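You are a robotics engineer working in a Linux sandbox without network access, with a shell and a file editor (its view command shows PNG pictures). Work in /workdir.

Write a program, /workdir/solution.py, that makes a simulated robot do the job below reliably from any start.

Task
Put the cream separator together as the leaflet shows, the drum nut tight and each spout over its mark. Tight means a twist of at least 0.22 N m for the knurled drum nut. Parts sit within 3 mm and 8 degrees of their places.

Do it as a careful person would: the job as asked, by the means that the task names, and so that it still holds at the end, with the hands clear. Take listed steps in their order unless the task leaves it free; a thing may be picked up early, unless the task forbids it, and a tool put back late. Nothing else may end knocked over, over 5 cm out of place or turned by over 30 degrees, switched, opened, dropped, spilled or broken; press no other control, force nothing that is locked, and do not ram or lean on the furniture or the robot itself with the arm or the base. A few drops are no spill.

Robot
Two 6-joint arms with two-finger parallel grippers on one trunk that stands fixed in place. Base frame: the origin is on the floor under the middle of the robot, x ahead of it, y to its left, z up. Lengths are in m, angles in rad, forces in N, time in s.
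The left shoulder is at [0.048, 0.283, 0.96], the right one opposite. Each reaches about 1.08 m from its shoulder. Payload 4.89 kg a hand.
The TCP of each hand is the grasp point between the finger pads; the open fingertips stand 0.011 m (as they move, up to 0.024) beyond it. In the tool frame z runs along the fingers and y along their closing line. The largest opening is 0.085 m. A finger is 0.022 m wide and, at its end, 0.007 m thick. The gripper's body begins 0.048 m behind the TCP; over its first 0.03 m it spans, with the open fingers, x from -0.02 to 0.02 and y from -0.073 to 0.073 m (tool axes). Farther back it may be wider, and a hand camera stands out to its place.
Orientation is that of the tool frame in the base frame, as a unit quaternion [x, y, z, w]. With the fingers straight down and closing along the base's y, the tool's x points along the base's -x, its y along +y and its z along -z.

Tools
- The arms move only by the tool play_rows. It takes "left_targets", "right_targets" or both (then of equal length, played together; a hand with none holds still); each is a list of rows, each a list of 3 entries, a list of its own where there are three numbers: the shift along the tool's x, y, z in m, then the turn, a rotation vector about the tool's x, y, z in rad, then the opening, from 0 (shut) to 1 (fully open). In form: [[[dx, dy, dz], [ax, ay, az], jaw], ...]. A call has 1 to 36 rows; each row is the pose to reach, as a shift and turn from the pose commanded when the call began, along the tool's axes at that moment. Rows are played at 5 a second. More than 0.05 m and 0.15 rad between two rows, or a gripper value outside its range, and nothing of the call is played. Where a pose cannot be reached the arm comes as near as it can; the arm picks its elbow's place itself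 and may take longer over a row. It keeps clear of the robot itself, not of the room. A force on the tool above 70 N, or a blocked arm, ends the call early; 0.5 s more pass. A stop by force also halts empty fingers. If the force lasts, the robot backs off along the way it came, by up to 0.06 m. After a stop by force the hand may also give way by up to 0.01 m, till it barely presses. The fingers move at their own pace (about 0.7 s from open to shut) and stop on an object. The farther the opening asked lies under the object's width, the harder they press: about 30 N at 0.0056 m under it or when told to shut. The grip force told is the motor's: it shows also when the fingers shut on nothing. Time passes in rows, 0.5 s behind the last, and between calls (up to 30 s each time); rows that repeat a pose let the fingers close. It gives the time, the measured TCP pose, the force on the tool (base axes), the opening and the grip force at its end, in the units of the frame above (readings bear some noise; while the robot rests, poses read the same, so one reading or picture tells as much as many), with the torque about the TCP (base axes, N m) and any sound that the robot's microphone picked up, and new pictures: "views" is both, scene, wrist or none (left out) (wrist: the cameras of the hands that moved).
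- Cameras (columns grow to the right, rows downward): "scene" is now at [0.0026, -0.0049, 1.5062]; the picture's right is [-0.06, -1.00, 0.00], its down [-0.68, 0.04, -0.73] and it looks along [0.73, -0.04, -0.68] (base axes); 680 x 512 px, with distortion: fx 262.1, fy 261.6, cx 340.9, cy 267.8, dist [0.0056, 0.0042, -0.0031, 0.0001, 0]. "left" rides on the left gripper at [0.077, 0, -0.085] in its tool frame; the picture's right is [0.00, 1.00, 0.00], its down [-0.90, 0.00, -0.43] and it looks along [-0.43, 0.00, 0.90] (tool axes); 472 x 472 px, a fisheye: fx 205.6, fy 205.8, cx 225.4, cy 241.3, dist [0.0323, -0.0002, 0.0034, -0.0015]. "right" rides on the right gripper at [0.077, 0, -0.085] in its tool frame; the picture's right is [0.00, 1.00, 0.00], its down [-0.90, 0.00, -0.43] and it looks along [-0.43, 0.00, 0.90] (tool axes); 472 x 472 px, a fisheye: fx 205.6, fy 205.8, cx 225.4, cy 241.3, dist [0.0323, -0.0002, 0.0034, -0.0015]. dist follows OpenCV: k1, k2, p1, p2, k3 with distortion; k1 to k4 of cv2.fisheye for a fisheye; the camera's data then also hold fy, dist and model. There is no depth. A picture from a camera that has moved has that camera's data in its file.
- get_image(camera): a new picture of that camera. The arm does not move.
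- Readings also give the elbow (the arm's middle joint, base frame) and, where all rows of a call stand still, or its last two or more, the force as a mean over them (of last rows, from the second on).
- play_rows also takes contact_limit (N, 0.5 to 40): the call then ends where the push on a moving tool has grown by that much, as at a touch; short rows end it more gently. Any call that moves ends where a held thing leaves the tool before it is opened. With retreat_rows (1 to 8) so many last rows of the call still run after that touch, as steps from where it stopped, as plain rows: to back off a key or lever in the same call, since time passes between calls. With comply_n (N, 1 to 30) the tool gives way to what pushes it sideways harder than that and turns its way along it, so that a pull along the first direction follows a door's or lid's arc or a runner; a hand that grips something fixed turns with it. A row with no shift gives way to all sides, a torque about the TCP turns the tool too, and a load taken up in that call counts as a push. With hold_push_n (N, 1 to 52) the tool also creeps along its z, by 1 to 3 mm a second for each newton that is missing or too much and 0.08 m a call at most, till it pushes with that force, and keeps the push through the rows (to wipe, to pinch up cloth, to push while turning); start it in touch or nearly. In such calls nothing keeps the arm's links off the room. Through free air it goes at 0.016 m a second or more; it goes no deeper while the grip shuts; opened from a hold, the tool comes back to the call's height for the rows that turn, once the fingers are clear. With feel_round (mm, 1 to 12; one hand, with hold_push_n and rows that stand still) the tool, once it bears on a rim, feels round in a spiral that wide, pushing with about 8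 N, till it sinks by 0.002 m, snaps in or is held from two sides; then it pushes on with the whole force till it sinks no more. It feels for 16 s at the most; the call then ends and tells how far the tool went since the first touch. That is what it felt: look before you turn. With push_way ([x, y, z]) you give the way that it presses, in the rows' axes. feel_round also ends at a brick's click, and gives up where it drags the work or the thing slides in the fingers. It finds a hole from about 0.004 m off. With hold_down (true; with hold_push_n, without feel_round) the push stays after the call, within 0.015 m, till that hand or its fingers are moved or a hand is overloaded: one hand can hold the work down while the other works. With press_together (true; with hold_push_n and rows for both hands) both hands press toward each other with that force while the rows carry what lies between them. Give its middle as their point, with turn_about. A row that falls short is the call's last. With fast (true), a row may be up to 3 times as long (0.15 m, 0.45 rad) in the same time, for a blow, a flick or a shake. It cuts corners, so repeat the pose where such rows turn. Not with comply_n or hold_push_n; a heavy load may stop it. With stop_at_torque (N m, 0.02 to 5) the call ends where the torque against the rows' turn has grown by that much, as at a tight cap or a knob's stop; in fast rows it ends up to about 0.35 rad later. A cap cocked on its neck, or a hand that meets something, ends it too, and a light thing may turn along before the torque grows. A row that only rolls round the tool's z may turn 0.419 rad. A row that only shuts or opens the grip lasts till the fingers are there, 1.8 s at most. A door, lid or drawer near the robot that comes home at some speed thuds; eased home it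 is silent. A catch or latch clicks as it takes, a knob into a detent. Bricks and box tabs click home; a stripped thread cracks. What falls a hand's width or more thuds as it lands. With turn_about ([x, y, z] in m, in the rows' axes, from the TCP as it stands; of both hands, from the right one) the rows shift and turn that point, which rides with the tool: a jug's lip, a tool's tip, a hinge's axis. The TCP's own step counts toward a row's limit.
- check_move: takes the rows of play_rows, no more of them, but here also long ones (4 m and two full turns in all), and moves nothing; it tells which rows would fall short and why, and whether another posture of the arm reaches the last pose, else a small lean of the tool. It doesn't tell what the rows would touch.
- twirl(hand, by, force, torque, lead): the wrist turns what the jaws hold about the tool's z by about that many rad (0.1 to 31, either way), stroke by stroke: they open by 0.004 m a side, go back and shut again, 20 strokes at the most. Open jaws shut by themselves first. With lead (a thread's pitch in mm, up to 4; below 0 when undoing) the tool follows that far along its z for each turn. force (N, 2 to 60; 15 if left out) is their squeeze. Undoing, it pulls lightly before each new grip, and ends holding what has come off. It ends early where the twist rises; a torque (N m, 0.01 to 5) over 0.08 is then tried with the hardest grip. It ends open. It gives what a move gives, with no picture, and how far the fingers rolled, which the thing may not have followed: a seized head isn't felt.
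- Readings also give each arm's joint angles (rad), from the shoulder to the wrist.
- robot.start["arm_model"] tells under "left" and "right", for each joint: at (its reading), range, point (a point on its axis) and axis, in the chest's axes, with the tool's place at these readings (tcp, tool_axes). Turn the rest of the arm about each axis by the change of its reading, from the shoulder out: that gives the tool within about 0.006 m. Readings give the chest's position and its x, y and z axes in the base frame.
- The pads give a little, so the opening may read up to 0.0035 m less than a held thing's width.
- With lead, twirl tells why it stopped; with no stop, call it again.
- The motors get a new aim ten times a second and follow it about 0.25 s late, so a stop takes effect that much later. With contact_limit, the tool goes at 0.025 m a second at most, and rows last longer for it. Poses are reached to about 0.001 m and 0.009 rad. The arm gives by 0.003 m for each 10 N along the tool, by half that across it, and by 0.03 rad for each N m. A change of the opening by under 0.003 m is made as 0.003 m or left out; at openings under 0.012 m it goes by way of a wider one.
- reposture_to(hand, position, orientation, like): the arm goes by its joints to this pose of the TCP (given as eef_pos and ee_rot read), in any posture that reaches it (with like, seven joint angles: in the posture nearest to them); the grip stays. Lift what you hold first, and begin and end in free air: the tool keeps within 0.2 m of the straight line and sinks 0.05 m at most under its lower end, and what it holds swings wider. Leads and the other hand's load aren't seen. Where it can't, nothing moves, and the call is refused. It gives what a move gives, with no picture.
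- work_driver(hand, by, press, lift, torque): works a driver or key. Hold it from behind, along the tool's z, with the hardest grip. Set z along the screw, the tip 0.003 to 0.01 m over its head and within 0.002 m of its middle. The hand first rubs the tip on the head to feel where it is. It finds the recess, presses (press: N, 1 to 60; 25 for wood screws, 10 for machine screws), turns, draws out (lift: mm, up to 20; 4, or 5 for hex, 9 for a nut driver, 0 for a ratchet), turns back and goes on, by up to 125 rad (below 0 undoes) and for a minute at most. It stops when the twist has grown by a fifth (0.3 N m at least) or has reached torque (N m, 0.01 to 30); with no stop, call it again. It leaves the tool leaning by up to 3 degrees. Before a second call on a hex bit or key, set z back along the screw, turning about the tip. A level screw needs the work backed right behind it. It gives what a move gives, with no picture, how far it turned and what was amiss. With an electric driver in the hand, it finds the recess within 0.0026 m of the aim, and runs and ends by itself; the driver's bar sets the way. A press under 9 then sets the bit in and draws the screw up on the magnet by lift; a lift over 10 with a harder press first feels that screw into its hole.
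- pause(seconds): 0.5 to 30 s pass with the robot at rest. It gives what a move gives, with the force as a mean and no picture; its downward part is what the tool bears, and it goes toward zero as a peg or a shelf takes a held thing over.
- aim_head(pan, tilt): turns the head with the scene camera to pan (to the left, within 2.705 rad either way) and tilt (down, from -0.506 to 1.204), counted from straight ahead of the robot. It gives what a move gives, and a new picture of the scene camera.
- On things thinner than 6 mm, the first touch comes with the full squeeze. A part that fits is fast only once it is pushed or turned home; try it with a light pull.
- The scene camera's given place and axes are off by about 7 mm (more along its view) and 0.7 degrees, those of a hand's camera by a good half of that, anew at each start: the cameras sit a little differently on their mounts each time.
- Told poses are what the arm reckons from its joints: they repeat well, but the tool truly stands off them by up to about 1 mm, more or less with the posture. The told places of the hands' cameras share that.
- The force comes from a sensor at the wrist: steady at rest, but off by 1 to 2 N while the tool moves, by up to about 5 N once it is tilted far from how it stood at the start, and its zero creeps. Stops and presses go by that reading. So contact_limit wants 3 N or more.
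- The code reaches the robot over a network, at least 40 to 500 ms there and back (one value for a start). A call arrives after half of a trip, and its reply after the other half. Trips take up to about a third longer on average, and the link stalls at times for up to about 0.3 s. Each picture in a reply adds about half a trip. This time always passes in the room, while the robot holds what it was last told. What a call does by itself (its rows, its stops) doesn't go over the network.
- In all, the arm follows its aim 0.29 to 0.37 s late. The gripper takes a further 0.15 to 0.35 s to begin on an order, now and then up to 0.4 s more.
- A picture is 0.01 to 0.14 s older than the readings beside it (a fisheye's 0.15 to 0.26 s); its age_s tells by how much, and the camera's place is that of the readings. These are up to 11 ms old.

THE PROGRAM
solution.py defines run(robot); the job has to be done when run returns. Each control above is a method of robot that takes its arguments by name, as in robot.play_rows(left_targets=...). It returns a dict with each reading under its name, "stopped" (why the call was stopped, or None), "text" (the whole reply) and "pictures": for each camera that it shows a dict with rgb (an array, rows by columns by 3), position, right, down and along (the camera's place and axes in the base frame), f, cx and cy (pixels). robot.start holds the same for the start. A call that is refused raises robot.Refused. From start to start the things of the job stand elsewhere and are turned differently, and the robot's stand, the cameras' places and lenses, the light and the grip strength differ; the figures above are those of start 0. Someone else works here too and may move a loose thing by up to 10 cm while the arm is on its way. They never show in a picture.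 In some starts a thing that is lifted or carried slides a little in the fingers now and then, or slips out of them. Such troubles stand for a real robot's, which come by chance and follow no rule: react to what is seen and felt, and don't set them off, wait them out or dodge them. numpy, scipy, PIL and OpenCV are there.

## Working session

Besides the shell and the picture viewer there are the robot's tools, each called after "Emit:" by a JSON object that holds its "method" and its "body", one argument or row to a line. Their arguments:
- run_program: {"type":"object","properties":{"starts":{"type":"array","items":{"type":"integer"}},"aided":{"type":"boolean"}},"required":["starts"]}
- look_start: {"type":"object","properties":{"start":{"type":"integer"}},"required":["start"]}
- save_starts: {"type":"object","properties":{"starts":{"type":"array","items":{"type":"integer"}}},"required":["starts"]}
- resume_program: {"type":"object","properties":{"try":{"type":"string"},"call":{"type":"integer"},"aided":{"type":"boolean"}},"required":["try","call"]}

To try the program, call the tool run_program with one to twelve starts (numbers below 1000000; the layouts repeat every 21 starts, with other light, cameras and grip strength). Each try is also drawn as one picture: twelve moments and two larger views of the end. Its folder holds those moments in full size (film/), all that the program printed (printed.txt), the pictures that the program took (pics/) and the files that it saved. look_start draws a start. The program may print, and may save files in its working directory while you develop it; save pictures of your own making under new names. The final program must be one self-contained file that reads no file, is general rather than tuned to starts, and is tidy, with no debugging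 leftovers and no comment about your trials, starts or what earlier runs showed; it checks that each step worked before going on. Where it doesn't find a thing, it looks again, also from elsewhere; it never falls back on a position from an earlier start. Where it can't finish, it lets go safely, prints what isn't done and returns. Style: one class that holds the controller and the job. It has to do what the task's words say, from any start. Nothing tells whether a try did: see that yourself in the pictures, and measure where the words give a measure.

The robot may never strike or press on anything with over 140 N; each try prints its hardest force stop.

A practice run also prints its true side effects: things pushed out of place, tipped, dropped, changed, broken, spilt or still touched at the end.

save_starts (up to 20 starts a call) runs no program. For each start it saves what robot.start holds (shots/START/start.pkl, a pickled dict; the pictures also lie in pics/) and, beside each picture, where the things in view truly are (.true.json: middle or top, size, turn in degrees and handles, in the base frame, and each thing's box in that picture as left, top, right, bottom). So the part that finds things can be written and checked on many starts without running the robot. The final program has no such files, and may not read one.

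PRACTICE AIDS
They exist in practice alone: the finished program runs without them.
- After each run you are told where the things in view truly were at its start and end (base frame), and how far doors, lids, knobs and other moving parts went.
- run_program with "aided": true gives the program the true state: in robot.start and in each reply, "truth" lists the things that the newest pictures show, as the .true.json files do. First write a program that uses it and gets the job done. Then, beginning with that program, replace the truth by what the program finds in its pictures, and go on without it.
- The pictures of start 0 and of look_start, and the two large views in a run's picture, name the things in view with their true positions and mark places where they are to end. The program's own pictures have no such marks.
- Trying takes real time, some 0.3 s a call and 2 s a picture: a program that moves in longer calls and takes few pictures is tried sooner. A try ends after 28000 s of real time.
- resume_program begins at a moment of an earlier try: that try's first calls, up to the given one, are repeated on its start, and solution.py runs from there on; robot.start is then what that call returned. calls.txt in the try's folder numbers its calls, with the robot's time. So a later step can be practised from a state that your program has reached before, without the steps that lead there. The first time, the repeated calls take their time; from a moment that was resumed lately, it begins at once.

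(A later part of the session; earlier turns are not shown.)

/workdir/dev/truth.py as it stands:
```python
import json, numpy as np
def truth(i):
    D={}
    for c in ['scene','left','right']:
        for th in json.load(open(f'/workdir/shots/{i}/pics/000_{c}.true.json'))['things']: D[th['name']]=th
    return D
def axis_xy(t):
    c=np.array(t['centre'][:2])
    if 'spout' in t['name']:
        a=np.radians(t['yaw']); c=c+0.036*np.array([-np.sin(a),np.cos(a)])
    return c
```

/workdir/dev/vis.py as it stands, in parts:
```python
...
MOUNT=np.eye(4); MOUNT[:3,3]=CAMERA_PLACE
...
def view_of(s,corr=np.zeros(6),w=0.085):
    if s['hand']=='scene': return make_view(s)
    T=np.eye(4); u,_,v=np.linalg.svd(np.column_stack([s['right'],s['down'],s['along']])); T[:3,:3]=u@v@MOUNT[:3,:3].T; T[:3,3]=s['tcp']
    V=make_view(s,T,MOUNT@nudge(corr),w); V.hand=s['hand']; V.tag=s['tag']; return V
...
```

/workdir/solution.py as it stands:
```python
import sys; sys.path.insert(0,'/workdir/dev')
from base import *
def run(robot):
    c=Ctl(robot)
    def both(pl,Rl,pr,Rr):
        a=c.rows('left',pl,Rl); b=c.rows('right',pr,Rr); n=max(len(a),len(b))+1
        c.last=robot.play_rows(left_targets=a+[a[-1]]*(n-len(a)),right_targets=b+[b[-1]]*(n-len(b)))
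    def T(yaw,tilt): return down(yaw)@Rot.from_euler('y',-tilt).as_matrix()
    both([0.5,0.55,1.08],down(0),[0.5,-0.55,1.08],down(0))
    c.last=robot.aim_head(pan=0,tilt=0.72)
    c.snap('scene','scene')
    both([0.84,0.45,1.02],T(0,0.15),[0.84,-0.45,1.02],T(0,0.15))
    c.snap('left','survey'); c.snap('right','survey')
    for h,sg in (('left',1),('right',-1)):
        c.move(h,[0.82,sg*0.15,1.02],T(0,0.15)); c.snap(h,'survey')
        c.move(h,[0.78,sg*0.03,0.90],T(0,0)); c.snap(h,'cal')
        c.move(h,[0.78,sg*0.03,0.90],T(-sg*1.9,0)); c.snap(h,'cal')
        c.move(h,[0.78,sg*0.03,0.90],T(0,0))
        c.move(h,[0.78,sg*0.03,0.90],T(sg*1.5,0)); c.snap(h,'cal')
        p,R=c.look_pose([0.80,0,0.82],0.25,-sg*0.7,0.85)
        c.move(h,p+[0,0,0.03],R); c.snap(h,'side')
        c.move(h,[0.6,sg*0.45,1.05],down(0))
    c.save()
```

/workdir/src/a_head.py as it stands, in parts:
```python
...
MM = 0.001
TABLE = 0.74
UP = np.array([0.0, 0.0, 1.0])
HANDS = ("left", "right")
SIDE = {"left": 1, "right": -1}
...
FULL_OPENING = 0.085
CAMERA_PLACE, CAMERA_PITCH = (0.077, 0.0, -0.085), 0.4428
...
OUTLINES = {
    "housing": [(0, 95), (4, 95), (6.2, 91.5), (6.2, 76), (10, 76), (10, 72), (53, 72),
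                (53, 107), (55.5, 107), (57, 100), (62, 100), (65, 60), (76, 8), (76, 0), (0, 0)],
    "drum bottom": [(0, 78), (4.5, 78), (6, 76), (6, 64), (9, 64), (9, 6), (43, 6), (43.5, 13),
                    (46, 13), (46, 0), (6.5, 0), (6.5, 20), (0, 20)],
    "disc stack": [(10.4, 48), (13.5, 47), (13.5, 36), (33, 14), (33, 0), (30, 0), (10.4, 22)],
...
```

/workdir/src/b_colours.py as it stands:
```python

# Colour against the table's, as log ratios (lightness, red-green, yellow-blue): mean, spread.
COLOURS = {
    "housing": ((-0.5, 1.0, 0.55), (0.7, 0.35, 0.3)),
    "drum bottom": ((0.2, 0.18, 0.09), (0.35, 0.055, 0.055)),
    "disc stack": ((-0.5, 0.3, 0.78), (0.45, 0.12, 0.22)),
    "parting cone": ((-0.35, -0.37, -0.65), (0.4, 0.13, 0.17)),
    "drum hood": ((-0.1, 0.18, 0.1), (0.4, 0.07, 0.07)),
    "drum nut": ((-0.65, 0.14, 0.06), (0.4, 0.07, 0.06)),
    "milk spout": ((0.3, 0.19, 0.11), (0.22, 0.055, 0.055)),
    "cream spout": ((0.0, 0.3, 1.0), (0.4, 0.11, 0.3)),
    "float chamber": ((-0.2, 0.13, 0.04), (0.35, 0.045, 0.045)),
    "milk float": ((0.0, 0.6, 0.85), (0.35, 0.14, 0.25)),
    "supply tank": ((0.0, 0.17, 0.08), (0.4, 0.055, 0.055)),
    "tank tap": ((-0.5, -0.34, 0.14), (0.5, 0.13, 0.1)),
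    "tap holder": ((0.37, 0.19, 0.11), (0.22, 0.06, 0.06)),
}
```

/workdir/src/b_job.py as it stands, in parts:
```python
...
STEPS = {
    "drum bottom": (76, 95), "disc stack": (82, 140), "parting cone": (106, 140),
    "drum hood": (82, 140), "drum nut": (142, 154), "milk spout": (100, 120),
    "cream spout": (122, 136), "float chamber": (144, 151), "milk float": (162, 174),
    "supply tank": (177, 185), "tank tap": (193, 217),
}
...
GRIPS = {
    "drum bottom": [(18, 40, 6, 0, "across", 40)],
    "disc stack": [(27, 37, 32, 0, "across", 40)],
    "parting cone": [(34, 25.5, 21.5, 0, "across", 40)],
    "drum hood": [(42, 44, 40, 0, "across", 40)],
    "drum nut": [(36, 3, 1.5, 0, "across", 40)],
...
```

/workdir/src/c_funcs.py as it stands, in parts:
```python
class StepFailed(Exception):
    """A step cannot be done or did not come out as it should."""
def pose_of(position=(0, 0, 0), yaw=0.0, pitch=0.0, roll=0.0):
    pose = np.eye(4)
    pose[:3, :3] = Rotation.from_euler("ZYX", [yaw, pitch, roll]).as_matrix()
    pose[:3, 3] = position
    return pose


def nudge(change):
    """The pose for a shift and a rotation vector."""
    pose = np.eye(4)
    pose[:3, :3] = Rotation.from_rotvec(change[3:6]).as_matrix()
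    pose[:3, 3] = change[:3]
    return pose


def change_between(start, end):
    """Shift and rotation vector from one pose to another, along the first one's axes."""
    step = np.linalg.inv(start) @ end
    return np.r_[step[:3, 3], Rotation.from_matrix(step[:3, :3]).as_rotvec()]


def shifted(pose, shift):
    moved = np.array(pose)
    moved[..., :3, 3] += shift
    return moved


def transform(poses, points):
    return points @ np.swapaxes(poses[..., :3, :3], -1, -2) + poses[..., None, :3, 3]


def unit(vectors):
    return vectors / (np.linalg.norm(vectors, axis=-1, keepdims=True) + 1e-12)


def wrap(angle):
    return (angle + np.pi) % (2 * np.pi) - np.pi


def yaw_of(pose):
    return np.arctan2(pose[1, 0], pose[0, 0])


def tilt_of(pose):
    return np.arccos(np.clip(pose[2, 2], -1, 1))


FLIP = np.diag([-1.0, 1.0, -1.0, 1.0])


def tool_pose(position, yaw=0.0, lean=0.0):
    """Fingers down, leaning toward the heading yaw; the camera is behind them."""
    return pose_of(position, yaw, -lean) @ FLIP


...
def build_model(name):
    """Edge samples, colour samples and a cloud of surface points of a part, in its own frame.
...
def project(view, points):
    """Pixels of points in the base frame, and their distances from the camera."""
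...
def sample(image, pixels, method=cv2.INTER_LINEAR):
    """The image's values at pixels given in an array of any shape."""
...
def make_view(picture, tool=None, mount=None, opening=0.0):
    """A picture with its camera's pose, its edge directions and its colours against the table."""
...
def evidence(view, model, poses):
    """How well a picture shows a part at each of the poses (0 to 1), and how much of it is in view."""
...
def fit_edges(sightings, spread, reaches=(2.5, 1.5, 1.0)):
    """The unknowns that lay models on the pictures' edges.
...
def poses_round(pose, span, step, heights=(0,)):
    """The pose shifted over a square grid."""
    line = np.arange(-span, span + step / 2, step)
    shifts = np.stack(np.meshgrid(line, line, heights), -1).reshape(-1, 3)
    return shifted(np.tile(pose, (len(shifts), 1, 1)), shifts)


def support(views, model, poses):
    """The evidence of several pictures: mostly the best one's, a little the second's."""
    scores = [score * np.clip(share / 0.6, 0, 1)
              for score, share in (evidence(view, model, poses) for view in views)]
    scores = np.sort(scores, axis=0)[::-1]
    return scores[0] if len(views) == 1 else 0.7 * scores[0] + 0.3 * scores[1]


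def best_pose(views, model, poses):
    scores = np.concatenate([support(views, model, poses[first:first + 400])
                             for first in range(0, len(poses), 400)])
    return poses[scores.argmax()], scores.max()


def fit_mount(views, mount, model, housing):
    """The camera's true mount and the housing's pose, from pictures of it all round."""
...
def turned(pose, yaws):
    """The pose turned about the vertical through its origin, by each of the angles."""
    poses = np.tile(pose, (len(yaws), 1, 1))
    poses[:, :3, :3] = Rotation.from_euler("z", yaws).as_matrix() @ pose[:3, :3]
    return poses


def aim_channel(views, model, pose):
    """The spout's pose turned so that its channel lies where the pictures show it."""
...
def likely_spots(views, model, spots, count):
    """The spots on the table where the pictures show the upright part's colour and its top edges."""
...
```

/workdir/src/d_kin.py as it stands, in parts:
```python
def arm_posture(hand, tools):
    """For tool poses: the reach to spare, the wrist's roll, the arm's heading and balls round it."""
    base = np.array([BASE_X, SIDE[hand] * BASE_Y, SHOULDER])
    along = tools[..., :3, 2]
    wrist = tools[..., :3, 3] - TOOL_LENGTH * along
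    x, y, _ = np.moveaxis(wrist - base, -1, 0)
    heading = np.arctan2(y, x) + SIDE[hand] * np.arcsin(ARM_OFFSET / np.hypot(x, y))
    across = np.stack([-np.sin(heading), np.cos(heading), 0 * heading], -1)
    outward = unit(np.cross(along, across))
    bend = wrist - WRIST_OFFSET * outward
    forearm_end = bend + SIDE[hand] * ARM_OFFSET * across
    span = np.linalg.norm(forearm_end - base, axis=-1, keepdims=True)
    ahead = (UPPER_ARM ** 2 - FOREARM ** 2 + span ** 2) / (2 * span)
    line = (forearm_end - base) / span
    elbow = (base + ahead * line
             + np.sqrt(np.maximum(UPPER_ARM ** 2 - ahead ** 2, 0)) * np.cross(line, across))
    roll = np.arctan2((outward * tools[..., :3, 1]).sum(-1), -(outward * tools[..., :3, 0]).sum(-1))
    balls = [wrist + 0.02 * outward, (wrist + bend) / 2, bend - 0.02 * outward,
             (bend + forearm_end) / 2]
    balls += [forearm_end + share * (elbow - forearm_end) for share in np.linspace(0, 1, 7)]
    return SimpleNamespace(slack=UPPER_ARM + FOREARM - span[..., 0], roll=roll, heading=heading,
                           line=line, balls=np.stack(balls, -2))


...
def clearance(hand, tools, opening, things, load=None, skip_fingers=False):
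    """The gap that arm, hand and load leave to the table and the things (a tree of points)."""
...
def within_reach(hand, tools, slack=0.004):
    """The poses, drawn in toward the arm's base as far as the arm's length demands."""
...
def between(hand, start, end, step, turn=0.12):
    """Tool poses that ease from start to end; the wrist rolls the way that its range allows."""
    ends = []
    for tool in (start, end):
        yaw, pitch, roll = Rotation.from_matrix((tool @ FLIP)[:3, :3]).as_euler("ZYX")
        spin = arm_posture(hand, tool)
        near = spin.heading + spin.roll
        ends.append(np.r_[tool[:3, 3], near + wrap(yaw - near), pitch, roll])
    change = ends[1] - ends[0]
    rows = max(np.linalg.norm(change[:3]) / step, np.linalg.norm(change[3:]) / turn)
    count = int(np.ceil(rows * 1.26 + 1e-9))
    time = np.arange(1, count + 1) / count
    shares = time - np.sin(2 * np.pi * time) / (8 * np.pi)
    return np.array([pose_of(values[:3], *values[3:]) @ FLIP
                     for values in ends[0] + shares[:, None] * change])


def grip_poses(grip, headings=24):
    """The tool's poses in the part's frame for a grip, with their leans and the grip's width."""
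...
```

View /workdir/pics/a.png

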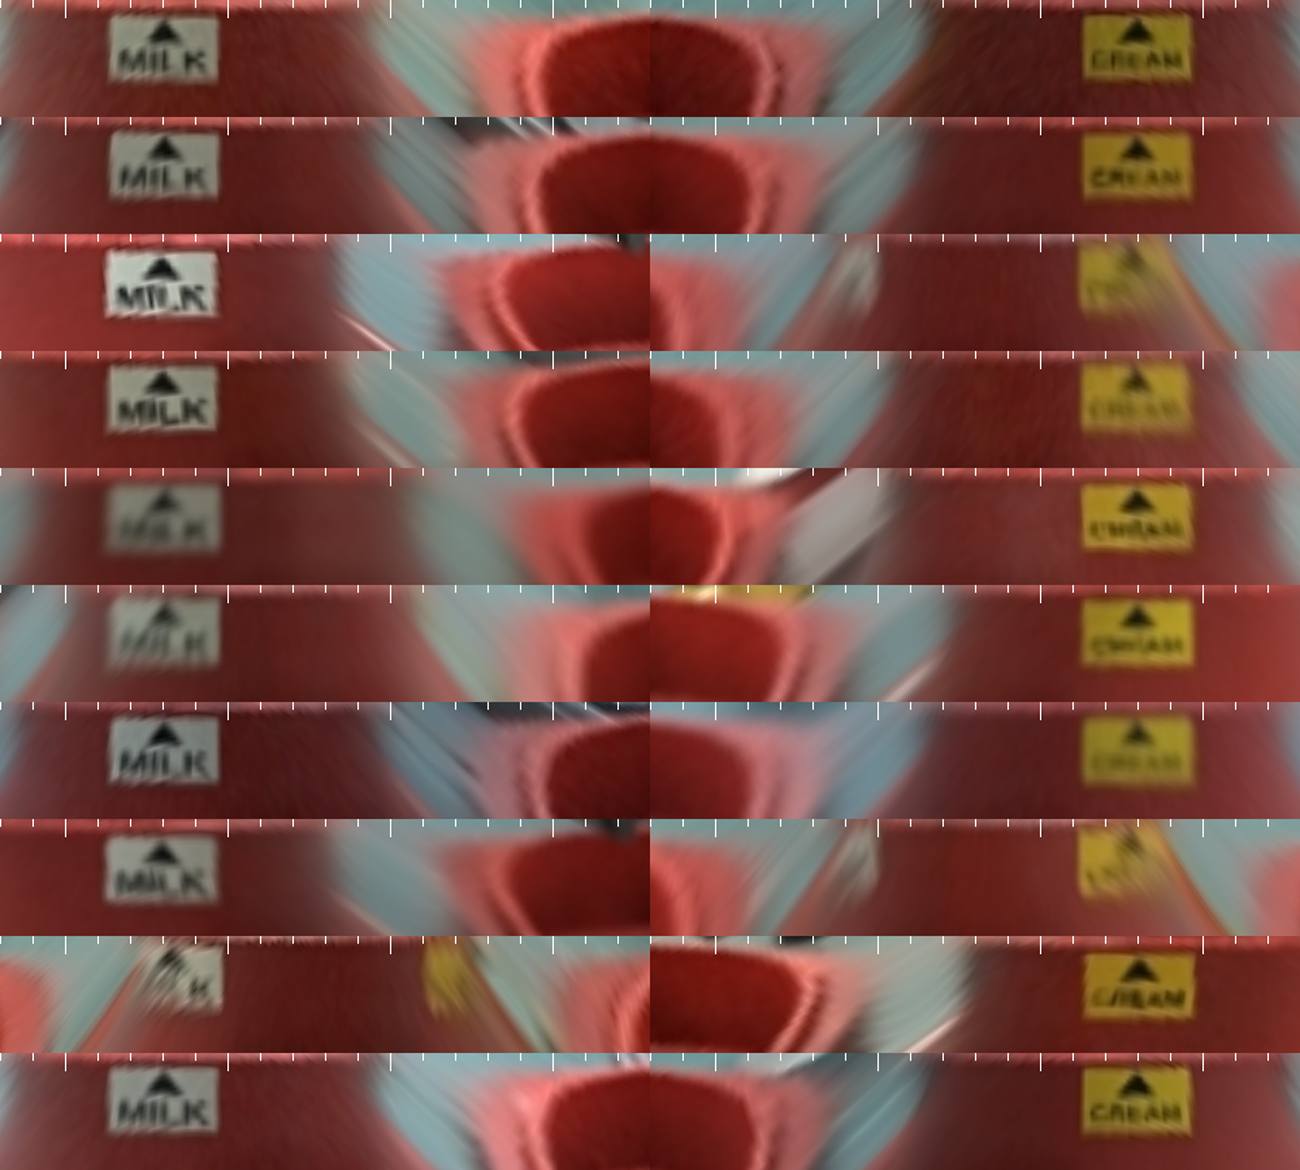

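View /workdir/pics/b0.png

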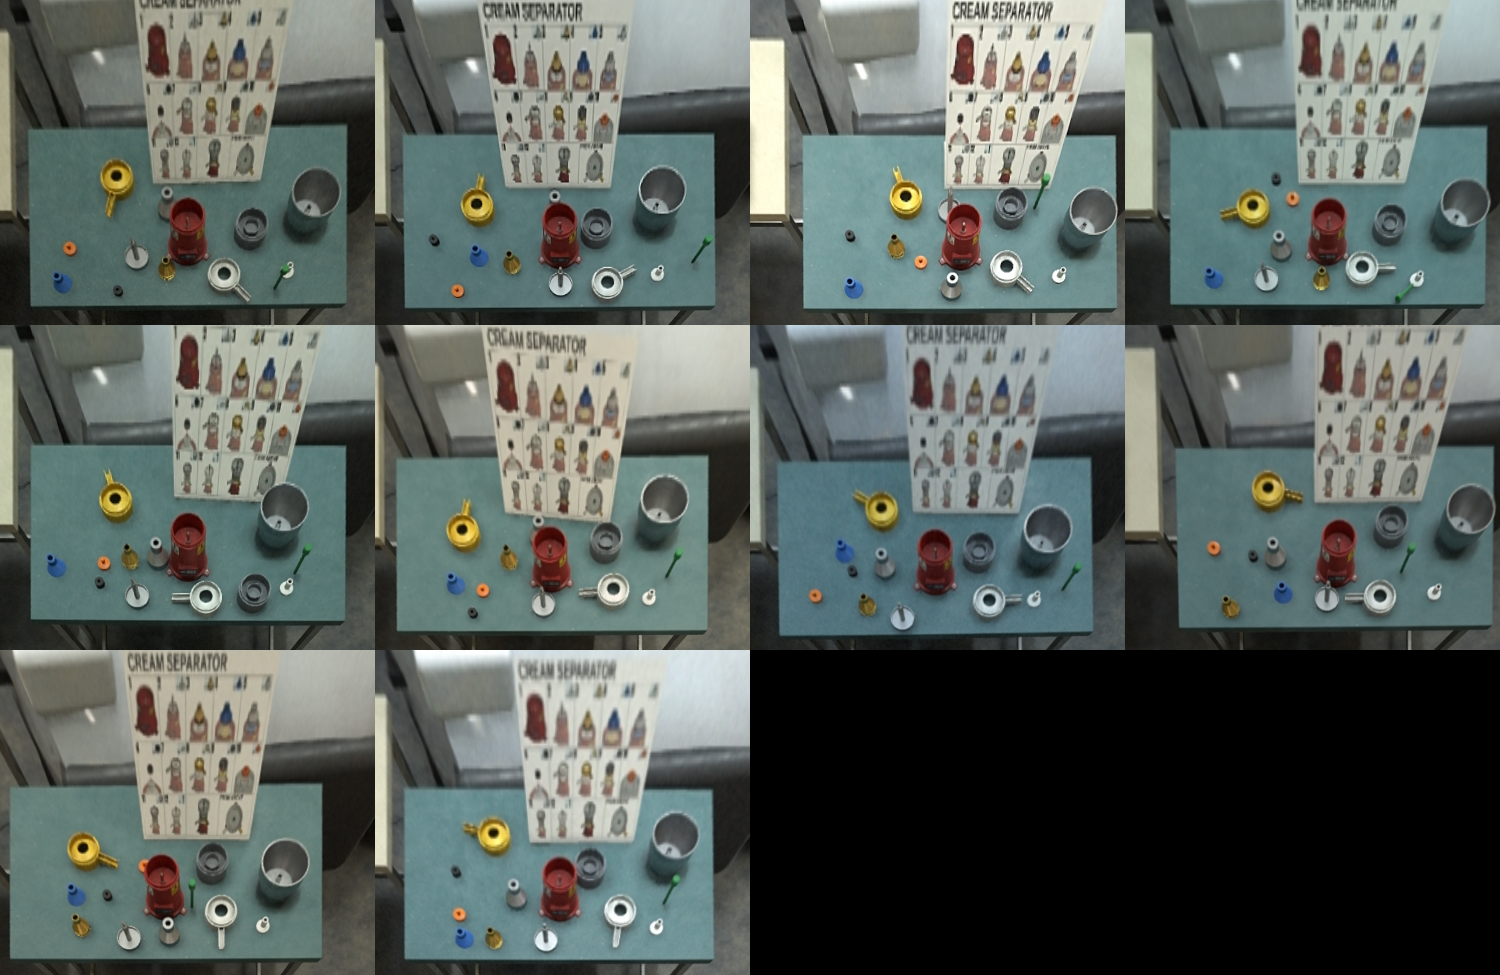

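```bash
cd /workdir && python - <<'EOF'
import re
s=open('src/d_kin.py').read()
s=s.replace("roll = np.arctan2((outward * tools[..., :3, 1]).sum(-1), -(outward * tools[..., :3, 0]).sum(-1))",
"roll = np.arctan2(-(outward * tools[..., :3, 1]).sum(-1), -(outward * tools[..., :3, 0]).sum(-1))")
open('src/d_kin.py','w').write(s)
s=open('src/c_funcs.py').read()
s=s.replace('''FLIP = np.diag([-1.0, 1.0, -1.0, 1.0])
''','''FLIP = np.diag([-1.0, 1.0, -1.0, 1.0])
CAMERA_MOUNT = pose_of(CAMERA_PLACE, pitch=-CAMERA_PITCH) @ pose_of(yaw=np.pi / 2)
''')
s+='''

def find_mark(views, housing, name):
    """The direction from the housing's axis to a spout's label, and how well the label shows."""
    angles = np.radians(np.arange(0, 360, 0.5))
    outward = np.column_stack([np.cos(angles), np.sin(angles), 0 * angles])
    wall = transform(housing, LABEL_RADIUS * outward + np.arange(0.076, 0.098, 0.002)[:, None, None] * UP)
    total, weights = 0, 1e-3
    for view in views:
        pixels, distance = project(view, wall)
        facing = (unit(view.camera[:3, 3] - wall) * outward).sum(-1)
        weight = np.maximum(facing - 0.15, 0) * (sample(view.depth, pixels, cv2.INTER_NEAREST) > distance)
        _, red, yellow = np.moveaxis(sample(view.colour, pixels), -1, 0)
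        label = (red < 0.55) & ((yellow > 0.5) == (name == "cream spout"))
        total, weights = total + (label * weight).sum(0), weights + weight.sum(0)
    off = np.abs(wrap(angles - angles[:, None])) / LABEL_HALF_ANGLE
    inside, beside = off < 1, (off >= 1) & (off < 1.4)
    score = (inside / inside.sum(1) - beside / beside.sum(1)) @ (total / weights)
    return angles[score.argmax()], score.max()


def find_leaflet(view):
    """Points on an upright wall over the leaflet's foot, where paper follows on bare table."""
    spots = np.moveaxis(np.mgrid[0.9:1.4:0.005, -0.6:0.6:0.005, TABLE:TABLE + 1][..., 0], 0, -1)
    colours = sample(view.colour, project(view, spots)[0])
    paper = ((colours[..., 0] > 0.05) & (colours[..., 1] > 0.1)).astype(np.float32)
    width = int(LEAFLET_WIDTH / 0.005)
    pattern = np.full((24, width + 16), -2, np.float32)
    pattern[8:, 8:-8] = 1
    score = cv2.matchTemplate(paper, pattern, cv2.TM_CCORR)
    row, column = np.unravel_index(score.argmax(), score.shape)
    wall = np.mgrid[-0.015:0, -0.015:LEAFLET_WIDTH + 0.02:0.01, 0:LEAFLET_HEIGHT:0.01]
    return spots[row + 8, column + 8] + wall.reshape(3, -1).T
'''
open('src/c_funcs.py','w').write(s)
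s=open('src/a_head.py').read()
s+='''LABEL_RADIUS, LABEL_HALF_ANGLE = 0.0635, np.radians(17)
LEAFLET_WIDTH, LEAFLET_HEIGHT = 0.42, 0.31
'''
open('src/a_head.py','w').write(s)
EOF
cat > dev/t4.py <<'EOF'
exec(open('dev/vis.py').read())
print(CAMERA_MOUNT-MOUNT)
DATA=pickle.load(open('dev/cal6.pkl','rb'))
M={'housing':build_model('housing')}
for i in (1,2,4,6,9,10,11,13,15,17):
    S=pickle.load(open(f'runs/006_start{i}/shots.pkl','rb'))
    V=[view_of(s,DATA[i][s['hand']][0]) for s in S if s['tag']=='side']; H=DATA[i]['left'][1]
    v=view_of(S[0]); L=find_leaflet(v)
    sp=likely_spots([v],M['housing'],np.mgrid[0.55:1.2:0.004,-0.72:0.72:0.004,TABLE:TABLE+1].reshape(3,-1).T,300)
    h,e=best_pose([v],M['housing'],shifted(np.tile(np.eye(4),(len(sp),1,1)),sp))
    print(i,[(np.degrees(a).round(1),round(s,2)) for a,s in (find_mark(V,H,n) for n in ('milk spout','cream spout'))],L.min(0),L.max(0),H[:2,3],h[:2,3]-H[:2,3],e)
EOF
OMP_NUM_THREADS=1 python dev/t4.py; OMP_NUM_THREADS=1 python dev/t2.py 1 2 4 6 9
```

```text
[[ 0. -0. -0.  0.]
 [ 0.  0.  0.  0.]
 [ 0. -0.  0.  0.]
 [ 0.  0.  0.  0.]]
1 [(np.float64(130.0), np.float64(0.98)), (np.float64(229.5), np.float64(0.86))] [ 1.055 -0.29   0.74 ] [1.055 0.16  1.04 ] [ 0.8 -0. ] [0.014 0.   ] 0.49070475159086124
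2 [(np.float64(130.0), np.float64(0.99)), (np.float64(230.5), np.float64(0.86))] [ 1.035 -0.205  0.74 ] [1.035 0.245 1.04 ] [0.8 0. ] [-0.002  0.012] 0.4733580903589713
4 [(np.float64(129.5), np.float64(0.94)), (np.float64(221.5), np.float64(0.65))] [ 1.035 -0.42   0.74 ] [1.035 0.03  1.04 ] [ 0.8 -0.1] [-0.006  0.008] 0.5077960021242515
6 [(np.float64(129.5), np.float64(0.99)), (np.float64(228.5), np.float64(0.85))] [ 1.05  -0.385  0.74 ] [1.05  0.065 1.04 ] [ 0.8  -0.05] [ 0.014 -0.006] 0.5093130101278677
9 [(np.float64(130.0), np.float64(0.87)), (np.float64(229.5), np.float64(0.88))] [ 1.085 -0.375  0.74 ] [1.085 0.075 1.04 ] [0.85 0.  ] [-0. -0.] 0.4948752111727519
10 [(np.float64(130.0), np.float64(0.85)), (np.float64(229.5), np.float64(0.93))] [ 1.   -0.21  0.74] [1.   0.24 1.04] [0.8  0.05] [ 0.006 -0.006] 0.46875024353956873
11 [(np.float64(130.0), np.float64(0.98)), (np.float64(230.5), np.float64(0.87))] [ 1.035 -0.33   0.74 ] [1.035 0.12  1.04 ] [0.8   0.001] [-0.006  0.011] 0.501556945258345
13 [(np.float64(129.5), np.float64(0.95)), (np.float64(218.0), np.float64(0.57))] [ 1.08 -0.44  0.74] [1.08 0.01 1.04] [ 0.8 -0.1] [0.026 0.008] 0.5028008543597899
15 [(np.float64(131.5), np.float64(0.65)), (np.float64(230.5), np.float64(0.86))] [ 1.03 -0.26  0.74] [1.03 0.19 1.04] [0.8 0.1] [-0.006 -0.008] 0.47750114587455084
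17 [(np.float64(129.5), np.float64(1.0)), (np.float64(228.5), np.float64(0.86))] [ 1.015 -0.3    0.74 ] [1.015 0.15  1.04 ] [0.8 0. ] [-0.014  0.012] 0.48506094447244474
1  bott 0.46/0.25(cham) stac 0.47/0.20 cone 0.43/0.03 hood 0.44/0.30(cham) nut 0.53/0.21 spou 0.35/0.21(tank) y1 spou 0.40/0.22 y2 cham 0.57/0.26 floa 0.47/0.12 tank 0.59/0.16 tap 0.48/0.03 7
2  bott 0.47/0.23(spou) stac 0.50/0.16 cone 0.66/0.07 hood 0.43/0.28(bott) nut 0.51/0.21 spou 0.32/0.20 y1 spou 0.55/0.34 y-0 cham 0.55/0.25 floa 0.49/0.18 tank 0.56/0.16 tap 0.51/0.12 hold 0.44/0.21(tank) 6
4  bott 0.44/0.21(spou) stac 0.52/0.17 cone 0.66/0.03 hood 0.50/0.22(bott) nut 0.48/0.20 spou 0.33/0.18 y-0 spou 0.44/0.29 y-2 cham 0.51/0.25 floa 0.52/0.16 tank 0.53/0.14 tap 0.42/0.16 hold 0.45/0.23(hood) 6
6  bott 0.52/0.21(spou) stac 0.52/0.17 cone 0.55/0.04 hood 0.48/0.28(bott) nut 0.53/0.21(hood) spou 0.35/0.21(tank) y2 spou 0.37/0.23 y-0 cham 0.55/0.28 floa 0.42/0.12 tank 0.56/0.17 hold 0.51/0.28(hood) 6
9  bott 0.45/0.22(spou) stac 0.51/0.19 cone 0.62/0.04 hood 0.42/0.25(cham) nut 0.48/0.21(cham) spou 0.36/0.20(tank) y0 spou 0.41/0.30 y-2 cham 0.57/0.29 floa 0.50/0.14 tank 0.58/0.18 tap 0.39/0.07 6
```

```bash
cd /workdir && cat > src/e_class.py <<'EOF'


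class SeparatorAssembler:
    """Drives the two arms, keeps track of the parts and does the job."""

    def __init__(self, robot):
        self.robot = robot
        self.reading = robot.start
        self.models = {name: build_model(name) for name in OUTLINES}
        self.aim = {hand: self.tool(hand) for hand in HANDS}
        self.opening = dict.fromkeys(HANDS, FULL_OPENING)
        self.mount = dict.fromkeys(HANDS, CAMERA_MOUNT)
        self.housing = {}
        self.marks = {}
        self.leaflet = np.empty((0, 3))
        self.poses = {}
        self.seated = []
        self.load = None

    # Moving

    def tool(self, hand):
        pose = pose_of(self.reading[hand + "_eef_pos"])
        pose[:3, :3] = Rotation.from_quat(self.reading[hand + "_ee_rot"]).as_matrix()
        return pose

    def width(self, hand):
        return self.reading[hand + "_gripper_width"]

    def play(self, hand, tools, **options):
        """Plays tool poses as rows. Returns why that was stopped, or None."""
        tools = list(tools)
        while tools:
            changes = np.array([change_between(self.aim[hand], tool) for tool in tools[:36]])
            count = np.r_[np.linalg.norm(changes[:, 3:], axis=1) < 2.9, False].argmin()
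            jaw = self.opening[hand] / FULL_OPENING
            rows = [[change[:3].tolist(), change[3:].tolist(), jaw] for change in changes[:count]]
            self.reading = self.robot.play_rows(**{hand + "_targets": rows}, **options)
            error = change_between(tools[count - 1], self.tool(hand))
            astray = np.linalg.norm(error[:3]) > 0.01 or np.linalg.norm(error[3:]) > 0.05
            if self.reading["stopped"] or astray:
                self.aim[hand] = self.tool(hand)
                return self.reading["stopped"] or "out of reach"
            self.aim[hand], tools = tools[count - 1], tools[count:]
        return None

    def move(self, hand, goal, step=0.03, **options):
        return self.play(hand, [*between(hand, self.aim[hand], goal, step), goal], **options)

    def set_opening(self, hand, opening):
        self.opening[hand] = opening
        return self.play(hand, [self.aim[hand]] * 3)

    def obstacles(self, *left_out):
        clouds = [transform(pose, self.models[name].cloud)
                  for name, pose in self.poses.items() if name not in left_out]
        return cKDTree(np.vstack(clouds + [self.leaflet]))

    def travel(self, hand, goal):
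        """Goes to a pose in free air, straight or over what stands in the way."""
        start, things = self.aim[hand], self.obstacles()
        load, opening = None, self.opening[hand]
        if self.load and self.load.hand == hand:
            load = transform(self.load.pose, self.models[self.load.name].cloud[::5])
            opening = self.width(hand)
        goal = within_reach(hand, goal, 0.002)
        wanted = min(0.03, clearance(hand, np.array([start, goal]), opening, things, load).min())
        best_gap, best = -1, None
        for height in [None, *(max(start[2, 3], goal[2, 3]) + np.arange(0, 0.25, 0.03))]:
            corners = [start, goal]
            if height:
                corners[1:1] = [within_reach(hand, shifted(end, (height - end[2, 3]) * UP), 0.01)
                                for end in corners]
            legs = [between(hand, *leg, 0.035) for leg in zip(corners, corners[1:])]
            path = within_reach(hand, np.concatenate(legs + [[goal]]), 0.002)
            gap = clearance(hand, path, opening, things, load).min()
            if gap > best_gap:
                best_gap, best = gap, path
            if gap > wanted - 0.003:
                break
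        stopped = self.play(hand, best)
        if stopped:
            raise StepFailed(f"the {hand} hand was stopped on its way ({stopped})")

    def park(self, hand):
        rest = tool_pose((0.5, SIDE[hand] * 0.55, 1.08))
        if np.linalg.norm(change_between(self.aim[hand], rest)) > 0.02:
            self.travel(hand, rest)

    def take_turn(self, hand):
        """Makes room for one hand by parking the other."""
        self.park(HANDS[1 - HANDS.index(hand)])

    # Seeing

    def look(self, hand):
        picture = self.robot.get_image(camera=hand)["pictures"][hand]
        left, _, right = np.linalg.svd(np.column_stack(
            [picture[key] for key in ("right", "down", "along")]))
        tool = self.tool(hand)
        tool[:3, :3] = left @ right @ CAMERA_MOUNT[:3, :3].T
        return make_view(picture, tool, self.mount[hand], self.width(hand))

    def look_from(self, hand, tool):
        self.travel(hand, tool)
        self.play(hand, [self.aim[hand]])
        return self.look(hand)

    def overview(self):
        """Finds the leaflet and, roughly, the housing with the head's camera."""
        for hand in HANDS:
            self.move(hand, tool_pose((0.5, SIDE[hand] * 0.55, 1.08)))
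        for pan, tilt in ((0, 0.72), (0.15, 0.85), (-0.15, 0.6)):
            view = make_view(self.robot.aim_head(pan=pan, tilt=tilt)["pictures"]["scene"])
            pose, score = search([view], self.models["housing"], table_spots())
            if score > 0.25:
                self.poses["housing"], self.leaflet = pose, find_leaflet(view)
                return
        raise StepFailed("the housing is not to be seen")

    def calibrate(self, hand):
        """Measures the housing, a spout's mark and the camera's mount with one hand."""
        side, model, housing = SIDE[hand], self.models["housing"], self.poses["housing"]
        spout = "milk spout" if hand == "left" else "cream spout"
        views = [self.look_from(hand, tool_pose(housing[:3, 3] + (-0.02, side * 0.03, 0.16), side * yaw))
                 for yaw in (1.5, 0, -1.9)]
        housing, _ = best_pose(views, model, poses_round(housing, 0.04, 0.004))
        views.append(self.look_from(hand, side_view(housing, -side * 0.87)))
        mount, housing = fit_mount(views, self.mount[hand], model, housing)
        if support(views, model, housing) < 0.3:
            raise StepFailed("the housing could not be measured")
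        self.mount[hand], self.housing[hand], self.poses["housing"] = mount, housing, housing
        for yaw in (-0.4, -1.3, 0.2, None):
            self.marks[spout], score = find_mark(views, housing, spout)
            if score > 0.7:
                return
            if yaw is None:
                raise StepFailed(f"the mark for the {spout} is not to be seen")
            views.append(self.look_from(hand, side_view(housing, side * yaw)))

    def survey(self, hand, x=0.83):
        middle = self.poses["housing"][1, 3]
        return [self.look_from(hand, tool_pose((x, middle / 2 + SIDE[hand] * y, 1.03), 0, 0.15))
                for y in (0.15, 0.45)]

    def find_parts(self, views, names):
        """Notes where the named things stand on the table, the clearest ones first."""
        spots = table_spots()
        found = {name: search(views, self.models[name], self.free_spots(spots, name)) for name in names}
        while found:
            name = max(found, key=lambda key: found[key][1])
            pose, score = found.pop(name)
            if score < 0.27:
                break
            if len(self.free_spots(pose[None, :3, 3], name)):
                self.poses[name] = self.refine(views, name, pose)
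            else:
                found[name] = search(views, self.models[name], self.free_spots(spots, name))

    def free_spots(self, spots, name):
        """Those of the spots where the part would not stand in another thing."""
        for other, pose in self.poses.items():
            if other != name:
                apart = 0.8 * (self.models[other].radius + self.models[name].radius)
                spots = spots[np.hypot(*(spots - pose[:3, 3])[:, :2].T) > apart]
        return spots

    def refine(self, views, name, pose):
        """The exact pose of a part that rests on the table near the given pose."""
        model = self.models[name]
        views = [view for view in views if evidence(view, model, pose)[1] > 0.3]
        change = fit_edges(lambda c: [(view, model, shifted(pose, (*c[:2], 0)) @ pose_of(yaw=c[2]))
                                      for view in views], (0.004, 0.004, 0.05 if "spout" in name else 1e-6))
        return shifted(pose, (*change[:2], 0)) @ pose_of(yaw=change[2])

    def measure_load(self):
        """Measures how the held part sits in the fingers."""
        load = self.load
        view, model = self.look(load.hand), self.models[load.name]
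        slides = np.array([nudge([x, 0, z, 0, pitch, 0]) for x in np.arange(-4, 5) * 1.5 * MM
                           for z in np.arange(-3, 7) * 1.5 * MM for pitch in np.arange(-4, 5) * 0.04])
        pose, _ = best_pose([view], model, view.tool @ slides @ load.pose)
        start = np.linalg.inv(view.tool) @ pose
        change = fit_edges(lambda c: [(view, model, view.tool @ nudge(c) @ start)],
                           (0.003, 0.001, 0.003, 0.01, 0.05, 0.01))
        load.pose = nudge(change) @ start
        return evidence(view, model, view.tool @ load.pose)[0]

    # Handling

    def seat_of(self, name, hand):
        return self.housing[hand] @ pose_of(STEPS[name][0] * MM * UP, self.marks.get(name, 0))

    def merit(self, hand, tools, opening, things, rise):
        """How well the arm can stand at tool poses and rise from them; below 0 where it cannot."""
        merit = np.ones(len(tools))
        for share in (0, 0.25, 0.5, 0.75, 1):
            raised = shifted(tools, share * rise * UP)
            posture = arm_posture(hand, raised)
            merit = np.minimum.reduce([
                merit, (clearance(hand, raised, opening, things) - 0.002) / 0.015,
                (posture.slack - 0.002) / 0.02, (2.9 - np.abs(posture.roll)) / 0.5])
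        return np.where(merit > 0, merit + 0.1 - 0.02 * np.abs(posture.roll), merit)

    def plan(self, name):
        """The best hand and grip to take a part from where it is to its seat."""
        things, plans = self.obstacles(name), []
        for hand in HANDS:
            for grip in GRIPS[name]:
                tools, leans, width = grip_poses(grip)
                opening = width + 0.014
                taking = self.merit(hand, self.poses[name] @ tools, opening, things, 0.02)
                rise = (STEPS[name][1] - STEPS[name][0] + 5) * MM
                putting = self.merit(hand, self.seat_of(name, hand) @ tools, opening, things, rise)
                if name not in self.marks:
                    putting = np.array([putting[leans == lean].max() for lean in leans])
                if name == "drum nut":
                    putting[leans != 0] = -1
                worst = np.minimum(taking, putting)
                value = np.where(worst > 0, worst + 0.3 * (taking + putting) - 0.8 * np.abs(leans), -9)
                index = value.argmax()
                plans.append(SimpleNamespace(hand=hand, tool=tools[index], width=width,
                                             opening=opening, value=value[index]))
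        best = max(plans, key=lambda plan: plan.value)
        if best.value == -9:
            raise StepFailed(f"no way to bring the {name} to its seat")
        return best

    def pick(self, name):
        plan, model = self.plan(name), self.models[name]
        hand = plan.hand
        self.take_turn(hand)
        self.opening[hand] = plan.opening
        grip = self.poses[name] @ plan.tool
        rise = TABLE + model.height + 0.05 - grip[2, 3]
        view = self.look_from(hand, shifted(grip, rise * UP))
        pose, score = best_pose([view], model, poses_round(self.poses[name], 0.004, MM))
        self.poses[name] = self.refine([view], name, pose)
        grip = self.poses[name] @ plan.tool
        self.move(hand, within_reach(hand, shifted(grip, (rise - 0.02) * UP), 0.002))
        self.move(hand, grip, 0.005, contact_limit=8)
        self.set_opening(hand, 0)
        if abs(self.width(hand) - plan.width) > 0.005:
            raise StepFailed(f"the {name} is not between the fingers")
        self.load = SimpleNamespace(hand=hand, name=name, opening=plan.opening,
                                    pose=np.linalg.inv(self.tool(hand)) @ self.poses.pop(name))
        self.move(hand, within_reach(hand, shifted(self.aim[hand], 0.03 * UP)), 0.01)
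        self.measure_load()

    def put(self):
        load = self.load
        hand, name = load.hand, load.name
        seat, things = self.seat_of(name, hand), self.obstacles()
        depth = (STEPS[name][1] - STEPS[name][0]) * MM
        if name not in self.marks:
            seats = turned(seat, np.radians(np.arange(0, 360, 7.5)))
            tools = seats @ np.linalg.inv(load.pose)
            seat = seats[self.merit(hand, tools, load.opening, things, depth + 0.005).argmax()]
        self.travel(hand, shifted(seat, (depth + 0.02) * UP) @ np.linalg.inv(load.pose))
        self.measure_load()
        goal = seat @ np.linalg.inv(load.pose)
        self.move(hand, shifted(goal, (depth + 0.005) * UP), 0.01)
        self.measure_load()
        goal = seat @ np.linalg.inv(load.pose)
        self.move(hand, shifted(goal, (depth + 0.003) * UP), 0.01)
        self.move(hand, shifted(goal, -0.015 * UP), 0.002, contact_limit=6)
        self.measure_load()
        if name == "drum nut":
            self.tighten(hand)
        self.poses[name] = self.tool(hand) @ load.pose
        self.set_opening(hand, load.opening)
        self.load = None
        self.move(hand, within_reach(hand, shifted(self.aim[hand], 0.07 * UP)), 0.015)
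        self.look(hand)
        self.seated.append(name)

    def tighten(self, hand):
        for _ in range(3):
            self.reading = self.robot.twirl(hand=hand, by=31, force=20, torque=0.35, lead=1.5)
            self.aim[hand] = self.tool(hand)
            print(self.reading["text"])
            break

    # The job

    def assemble(self):
        self.overview()
        views = []
        for hand in HANDS:
            self.take_turn(hand)
            self.calibrate(hand)
            views += self.survey(hand)
        self.find_parts(views, [name for name in OUTLINES if name != "housing"])
        for name in STEPS:
            self.pick(name)
            self.put()
        for hand in HANDS:
            self.park(hand)


def run(robot):
    SeparatorAssembler(robot).assemble()
EOF
python - <<'EOF'
s=open('/workdir/src/c_funcs.py').read()
s+='''

def table_spots():
    return np.mgrid[0.55:1.2:0.004, -0.76:0.76:0.004, TABLE:TABLE + 1].reshape(3, -1).T


def search(views, model, spots):
    """The best pose for an upright part at any of the spots, and the evidence for it."""
    spots = likely_spots(views, model, spots, 400)
    pose, _ = best_pose(views, model, shifted(np.tile(np.eye(4), (len(spots), 1, 1)), spots))
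    pose, score = best_pose(views, model, poses_round(pose, 0.003, MM))
    if "spout" in model.name:
        pose = aim_channel(views, model, pose)
        score = support(views, model, pose)
    return pose, score


def side_view(housing, yaw):
    """The tool's pose from which its camera looks along the heading yaw at the housing's wall."""
    tool = tool_pose(housing[:3, 3] + 0.1 * UP, yaw, 0.4)
    camera = tool @ CAMERA_MOUNT
    return shifted(tool, tool[:3, 3] - camera[:3, 3] - 0.26 * camera[:3, 2])
'''
open('/workdir/src/c_funcs.py','w').write(s)
s=open('/workdir/src/d_kin.py').read()
s=s.replace("count = int(np.ceil(rows * 1.26 + 1e-9))","count = int(rows * 1.26) + 1")
open('/workdir/src/d_kin.py','w').write(s)
EOF
cat > dev/debug.py <<'EOF'


# ---- development wrapper ----
import pickle, time, traceback
np.set_printoptions(precision=1, suppress=True, linewidth=220)


def true_pose(t):
    """Only for upright things."""
    c = np.array(t['centre'][:2])
    if 'spout' in t['name']:
        a = np.radians(t['yaw']); c = c + 0.036 * np.array([-np.sin(a), np.cos(a)])
    return pose_of([*c, t['foot_top_z'][0]], np.radians(t['yaw'] - 90))


class Spy:
    def __init__(s, robot):
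        s._r = robot; s.start = robot.start; s.Refused = robot.Refused; s.n = 0; s.truth = {}; s.last = None; s.t = 0
    def __getattr__(s, k):
        f = getattr(s._r, k)
        def call(**kw):
            rep = f(**kw); s.n += 1; s.last = rep; s.t = rep.get('time', s.t)
            for t in (rep.get('truth') or []) if rep.get('pictures') else []:
                s.truth[t['name'].replace('knurled ', '')] = t
            if rep.get('stopped') or k in ('twirl',) or 'sound' in rep.get('text', '').lower() or 'heard' in rep.get('text', '').lower():
                print(f'   #{s.n} {k} stopped={rep.get("stopped")!r}', [l for l in rep['text'].split('\n') if not l.startswith(('left_', 'right_', 'chest', 'head', 'time'))])
            return rep
        return call


class Debug(SeparatorAssembler):
    def __init__(s, robot):
        super().__init__(Spy(robot)); s.log = []
    def say(s, *a):
        print(f'#{s.robot.n} t={s.robot.t:.0f}', *a, flush=True)
    def look(s, hand):
        v = super().look(hand)
        s.log.append(dict(n=s.robot.n, hand=hand, pic=s.robot.last['pictures'][hand], tool=v.tool, mount=s.mount[hand], width=s.width(hand),
                          truth=s.robot.last.get('truth'), poses=dict(s.poses), load=dict(vars(s.load)) if s.load else None, housing=dict(s.housing),
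                          why=traceback.extract_stack()[-2].name + '<' + traceback.extract_stack()[-3].name))
        return v
    def tr(s, name):
        t = s.robot.truth.get(name)
        if not t: return ''
        H = s.poses['housing'][:3, 3]
        return f"true {(true_pose(t)[:3, 3] - H) * 1000} tilt {t['tilt']} yaw {t['yaw'] - 90}"
    def rel(s, pose):
        return f"{(pose[:3, 3] - s.poses['housing'][:3, 3]) * 1000} tilt {np.degrees(tilt_of(pose)):.1f} yaw {np.degrees(yaw_of(pose)):.0f}"
    def calibrate(s, hand):
        super().calibrate(hand)
        s.say('cal', hand, change_between(CAMERA_MOUNT, s.mount[hand]) * 1000, s.housing[hand][:3, 3] * 1000, {k: round(np.degrees(v), 1) for k, v in s.marks.items()})
    def measure_load(s, *a, **k):
        before = s.load.pose
        r = super().measure_load(*a, **k)
        s.log[-1]['after'] = s.load.pose
        s.say('  load', s.load.name, f'{r:.2f}', 'moved', change_between(np.eye(4), s.load.pose @ np.linalg.inv(before)) * 1000, 'at', s.rel(s.tool(s.load.hand) @ s.load.pose), s.tr(s.load.name))
        return r
    def plan(s, name, *a, **k):
        t = time.time(); p = super().plan(name, *a, **k)
        if p: s.say('plan', name, p.hand, f'value {p.value:.2f} lean {np.degrees(np.pi - tilt_of(p.tool)):.0f}', s.rel(s.poses[name]), s.tr(name), f'{time.time() - t:.1f}s')
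        return p
    def move(s, hand, goal, *a, **k):
        r = super().move(hand, goal, *a, **k)
        if 'contact_limit' in k or 'hold_push_n' in k:
            s.say('  guarded', bool(r), 'off goal', (s.tool(hand)[:3, 3] - goal[:3, 3]) * 1000, 'F', np.array(s.reading[hand + '_contact_force']))
        return r
    def set_opening(s, hand, o):
        r = super().set_opening(hand, o)
        s.say('  jaw', f'{o * 1000:.0f} -> {s.width(hand) * 1000:.1f}', 'grip', s.reading[hand + '_grasp_force'], 'F', np.array(s.reading[hand + '_contact_force']))
        return r
    def put(s, *a, **k):
        name = s.load.name
        r = super().put(*a, **k)
        s.say('PUT', name, s.tr(name))
        return r


def run(robot):
    job = Debug(robot)
    try:
        job.assemble()
    except Exception:
        traceback.print_exc(limit=-4)
        print(traceback.format_exc()[-600:])
    finally:
        pickle.dump(job.log, open('log.pkl', 'wb'))
EOF
cat > dev/build.sh <<'EOF'
#!/bin/bash
cd /workdir
cat src/a_head.py src/b_colours.py src/b_job.py src/c_funcs.py src/d_kin.py src/e_class.py > dev/final.py
if [ "$1" = final ]; then cp dev/final.py solution.py; else cat dev/final.py dev/debug.py $1 > solution.py; fi
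python -m py_compile solution.py && wc -l solution.py
EOF
chmod +x dev/build.sh; dev/build.sh
```

```text
1018 solution.py
```

Emit:
{"method": "run_program", "body": {
  "starts": [1],
  "aided": true
}}

```text
start 1: the program ran to its end; ended at 321 s after 145 calls; force stops 1, the hardest at 73 N; side effects: cs milk is still touched; picture: runs/007_start1/film.png
truly, at the start (base frame, m): drum bottom middle [0.753, 0.2, 0.779], turned 4.0 degrees; disc stack middle [0.703, 0.082, 0.764], turned -127.0 degrees; parting cone middle [0.658, 0.498, 0.758], turned 126.0 degrees; drum hood middle [0.936, 0.073, 0.77], turned 162.0 degrees; milk spout middle [0.647, -0.167, 0.754], turned -42.0 degrees; cream spout middle [1.012, 0.281, 0.754], turned -107.0 degrees; float chamber middle [0.846, -0.244, 0.76], turned -7.0 degrees; milk float middle [0.79, 0.464, 0.752], turned 11.0 degrees; supply tank middle [0.901, -0.455, 0.781], turned 66.0 degrees; tank tap middle [0.631, -0.344, 0.785], turned -63.0 degrees; knurled drum nut middle [0.623, 0.275, 0.747], turned 108.0 degrees
truly, at the end (base frame, m): drum bottom middle [0.8, 0.0, 0.855], turned -34.0 degrees; drum hood middle [0.801, -0.001, 0.852], turned -168.0 degrees; milk spout middle [0.686, -0.092, 0.814], turned -93.0 degrees; cream spout middle [1.012, 0.281, 0.754], turned -107.0 degrees; float chamber middle [0.846, -0.244, 0.76], turned -7.0 degrees; milk float middle [0.79, 0.464, 0.752], turned 11.0 degrees; supply tank middle [0.901, -0.455, 0.781], turned 66.0 degrees; tank tap middle [0.631, -0.344, 0.785], turned -63.0 degrees; knurled drum nut middle [0.769, 0.02, 0.855], turned -80.0 degrees; tap holder middle [0.695, -0.39, 0.756], turned -90.0 degrees
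.0, 0.0], [0.0, 1.0, 0.0], [0.0, 0.0, 1.0]]
head pan, tilt: [0.002, 0.719]
fingers rolled: 1.047
strokes: 1
stopped: the grip shut on nothing
#133 t=294   jaw 50 -> 50.5 grip 0.1 F [ 1.2 -0.2  0.2]
#135 t=296 PUT drum nut true [-31.6  20.2  92. ] tilt 48 yaw -170.0
#135 t=296 plan milk spout left value 1.57 lean 0 [-128.6 -139.7    0. ] tilt 0.0 yaw -132 true [-129.5 -140.     0. ] tilt 0 yaw -132.0 0.0s
#141 t=314   guarded False off goal [-1.7  0.5  1.3] F [ 0.4 -0.5 -0.4]
#142 t=316   jaw 0 -> 22.0 grip 41.6 F [ 0.9 -0.4  0.2]
#144 t=318   load milk spout 0.25 moved [  -3.7    0.1    7.4    0.4 -141.6   -1.7] at [-125.3 -133.8   33.7] tilt 8.0 yaw -132 true [-130.1 -138.4   29. ] tilt 0 yaw -133.0
   #145 play_rows stopped='stopped in row 11 (left hand): the force on the tool passed its limit at 73 N (the readings are from after the stop); the commanded pose is now the measured one' ["left joints allow a turn about the tool's z of: [3.491, -2.618]", 'stops so far: 1, the hardest at 73 N', 'stopped in row 11 (left hand): the force on the tool passed its limit at 73 N (the readings are from after the stop); the commanded pose is now the measured one']
Traceback (most recent call last):
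  File "solution.py", line 926, in assemble
    self.put()
    ~~~~~~~~^^
  File "solution.py", line 1005, in put
    r = super().put(*a, **k)
  File "solution.py", line 889, in put
    self.travel(hand, shifted(seat, (depth + 0.02) * UP) @ np.linalg.inv(load.pose))
    ~~~~~~~~~~~^^^^^^^^^^^^^^^^^^^^^^^^^^^^^^^^^^^^^^^^^^^^^^^^^^^^^^^^^^^^^^^^^^^^^
  File "solution.py", line 713, in travel
    raise StepFailed(f"the {hand} hand was stopped on its way ({stopped})")
<run_path>.StepFailed: the left hand was stopped on its way (stopped in row 11 (left hand): the force on the tool passed its limit at 73 N (the readings are from after the stop); the commanded pose is now the measured one)
", line 1005, in put
    r = super().put(*a, **k)
  File "solution.py", line 889, in put
    self.travel(hand, shifted(seat, (depth + 0.02) * UP) @ np.linalg.inv(load.pose))
    ~~~~~~~~~~~^^^^^^^^^^^^^^^^^^^^^^^^^^^^^^^^^^^^^^^^^^^^^^^^^^^^^^^^^^^^^^^^^^^^^
  File "solution.py", line 713, in travel
    raise StepFailed(f"the {hand} hand was stopped on its way ({stopped})")
<run_path>.StepFailed: the left hand was stopped on its way (stopped in row 11 (left hand): the force on the tool passed its limit at 73 N (the readings are from after the stop); the commanded pose is now the measured one)
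```

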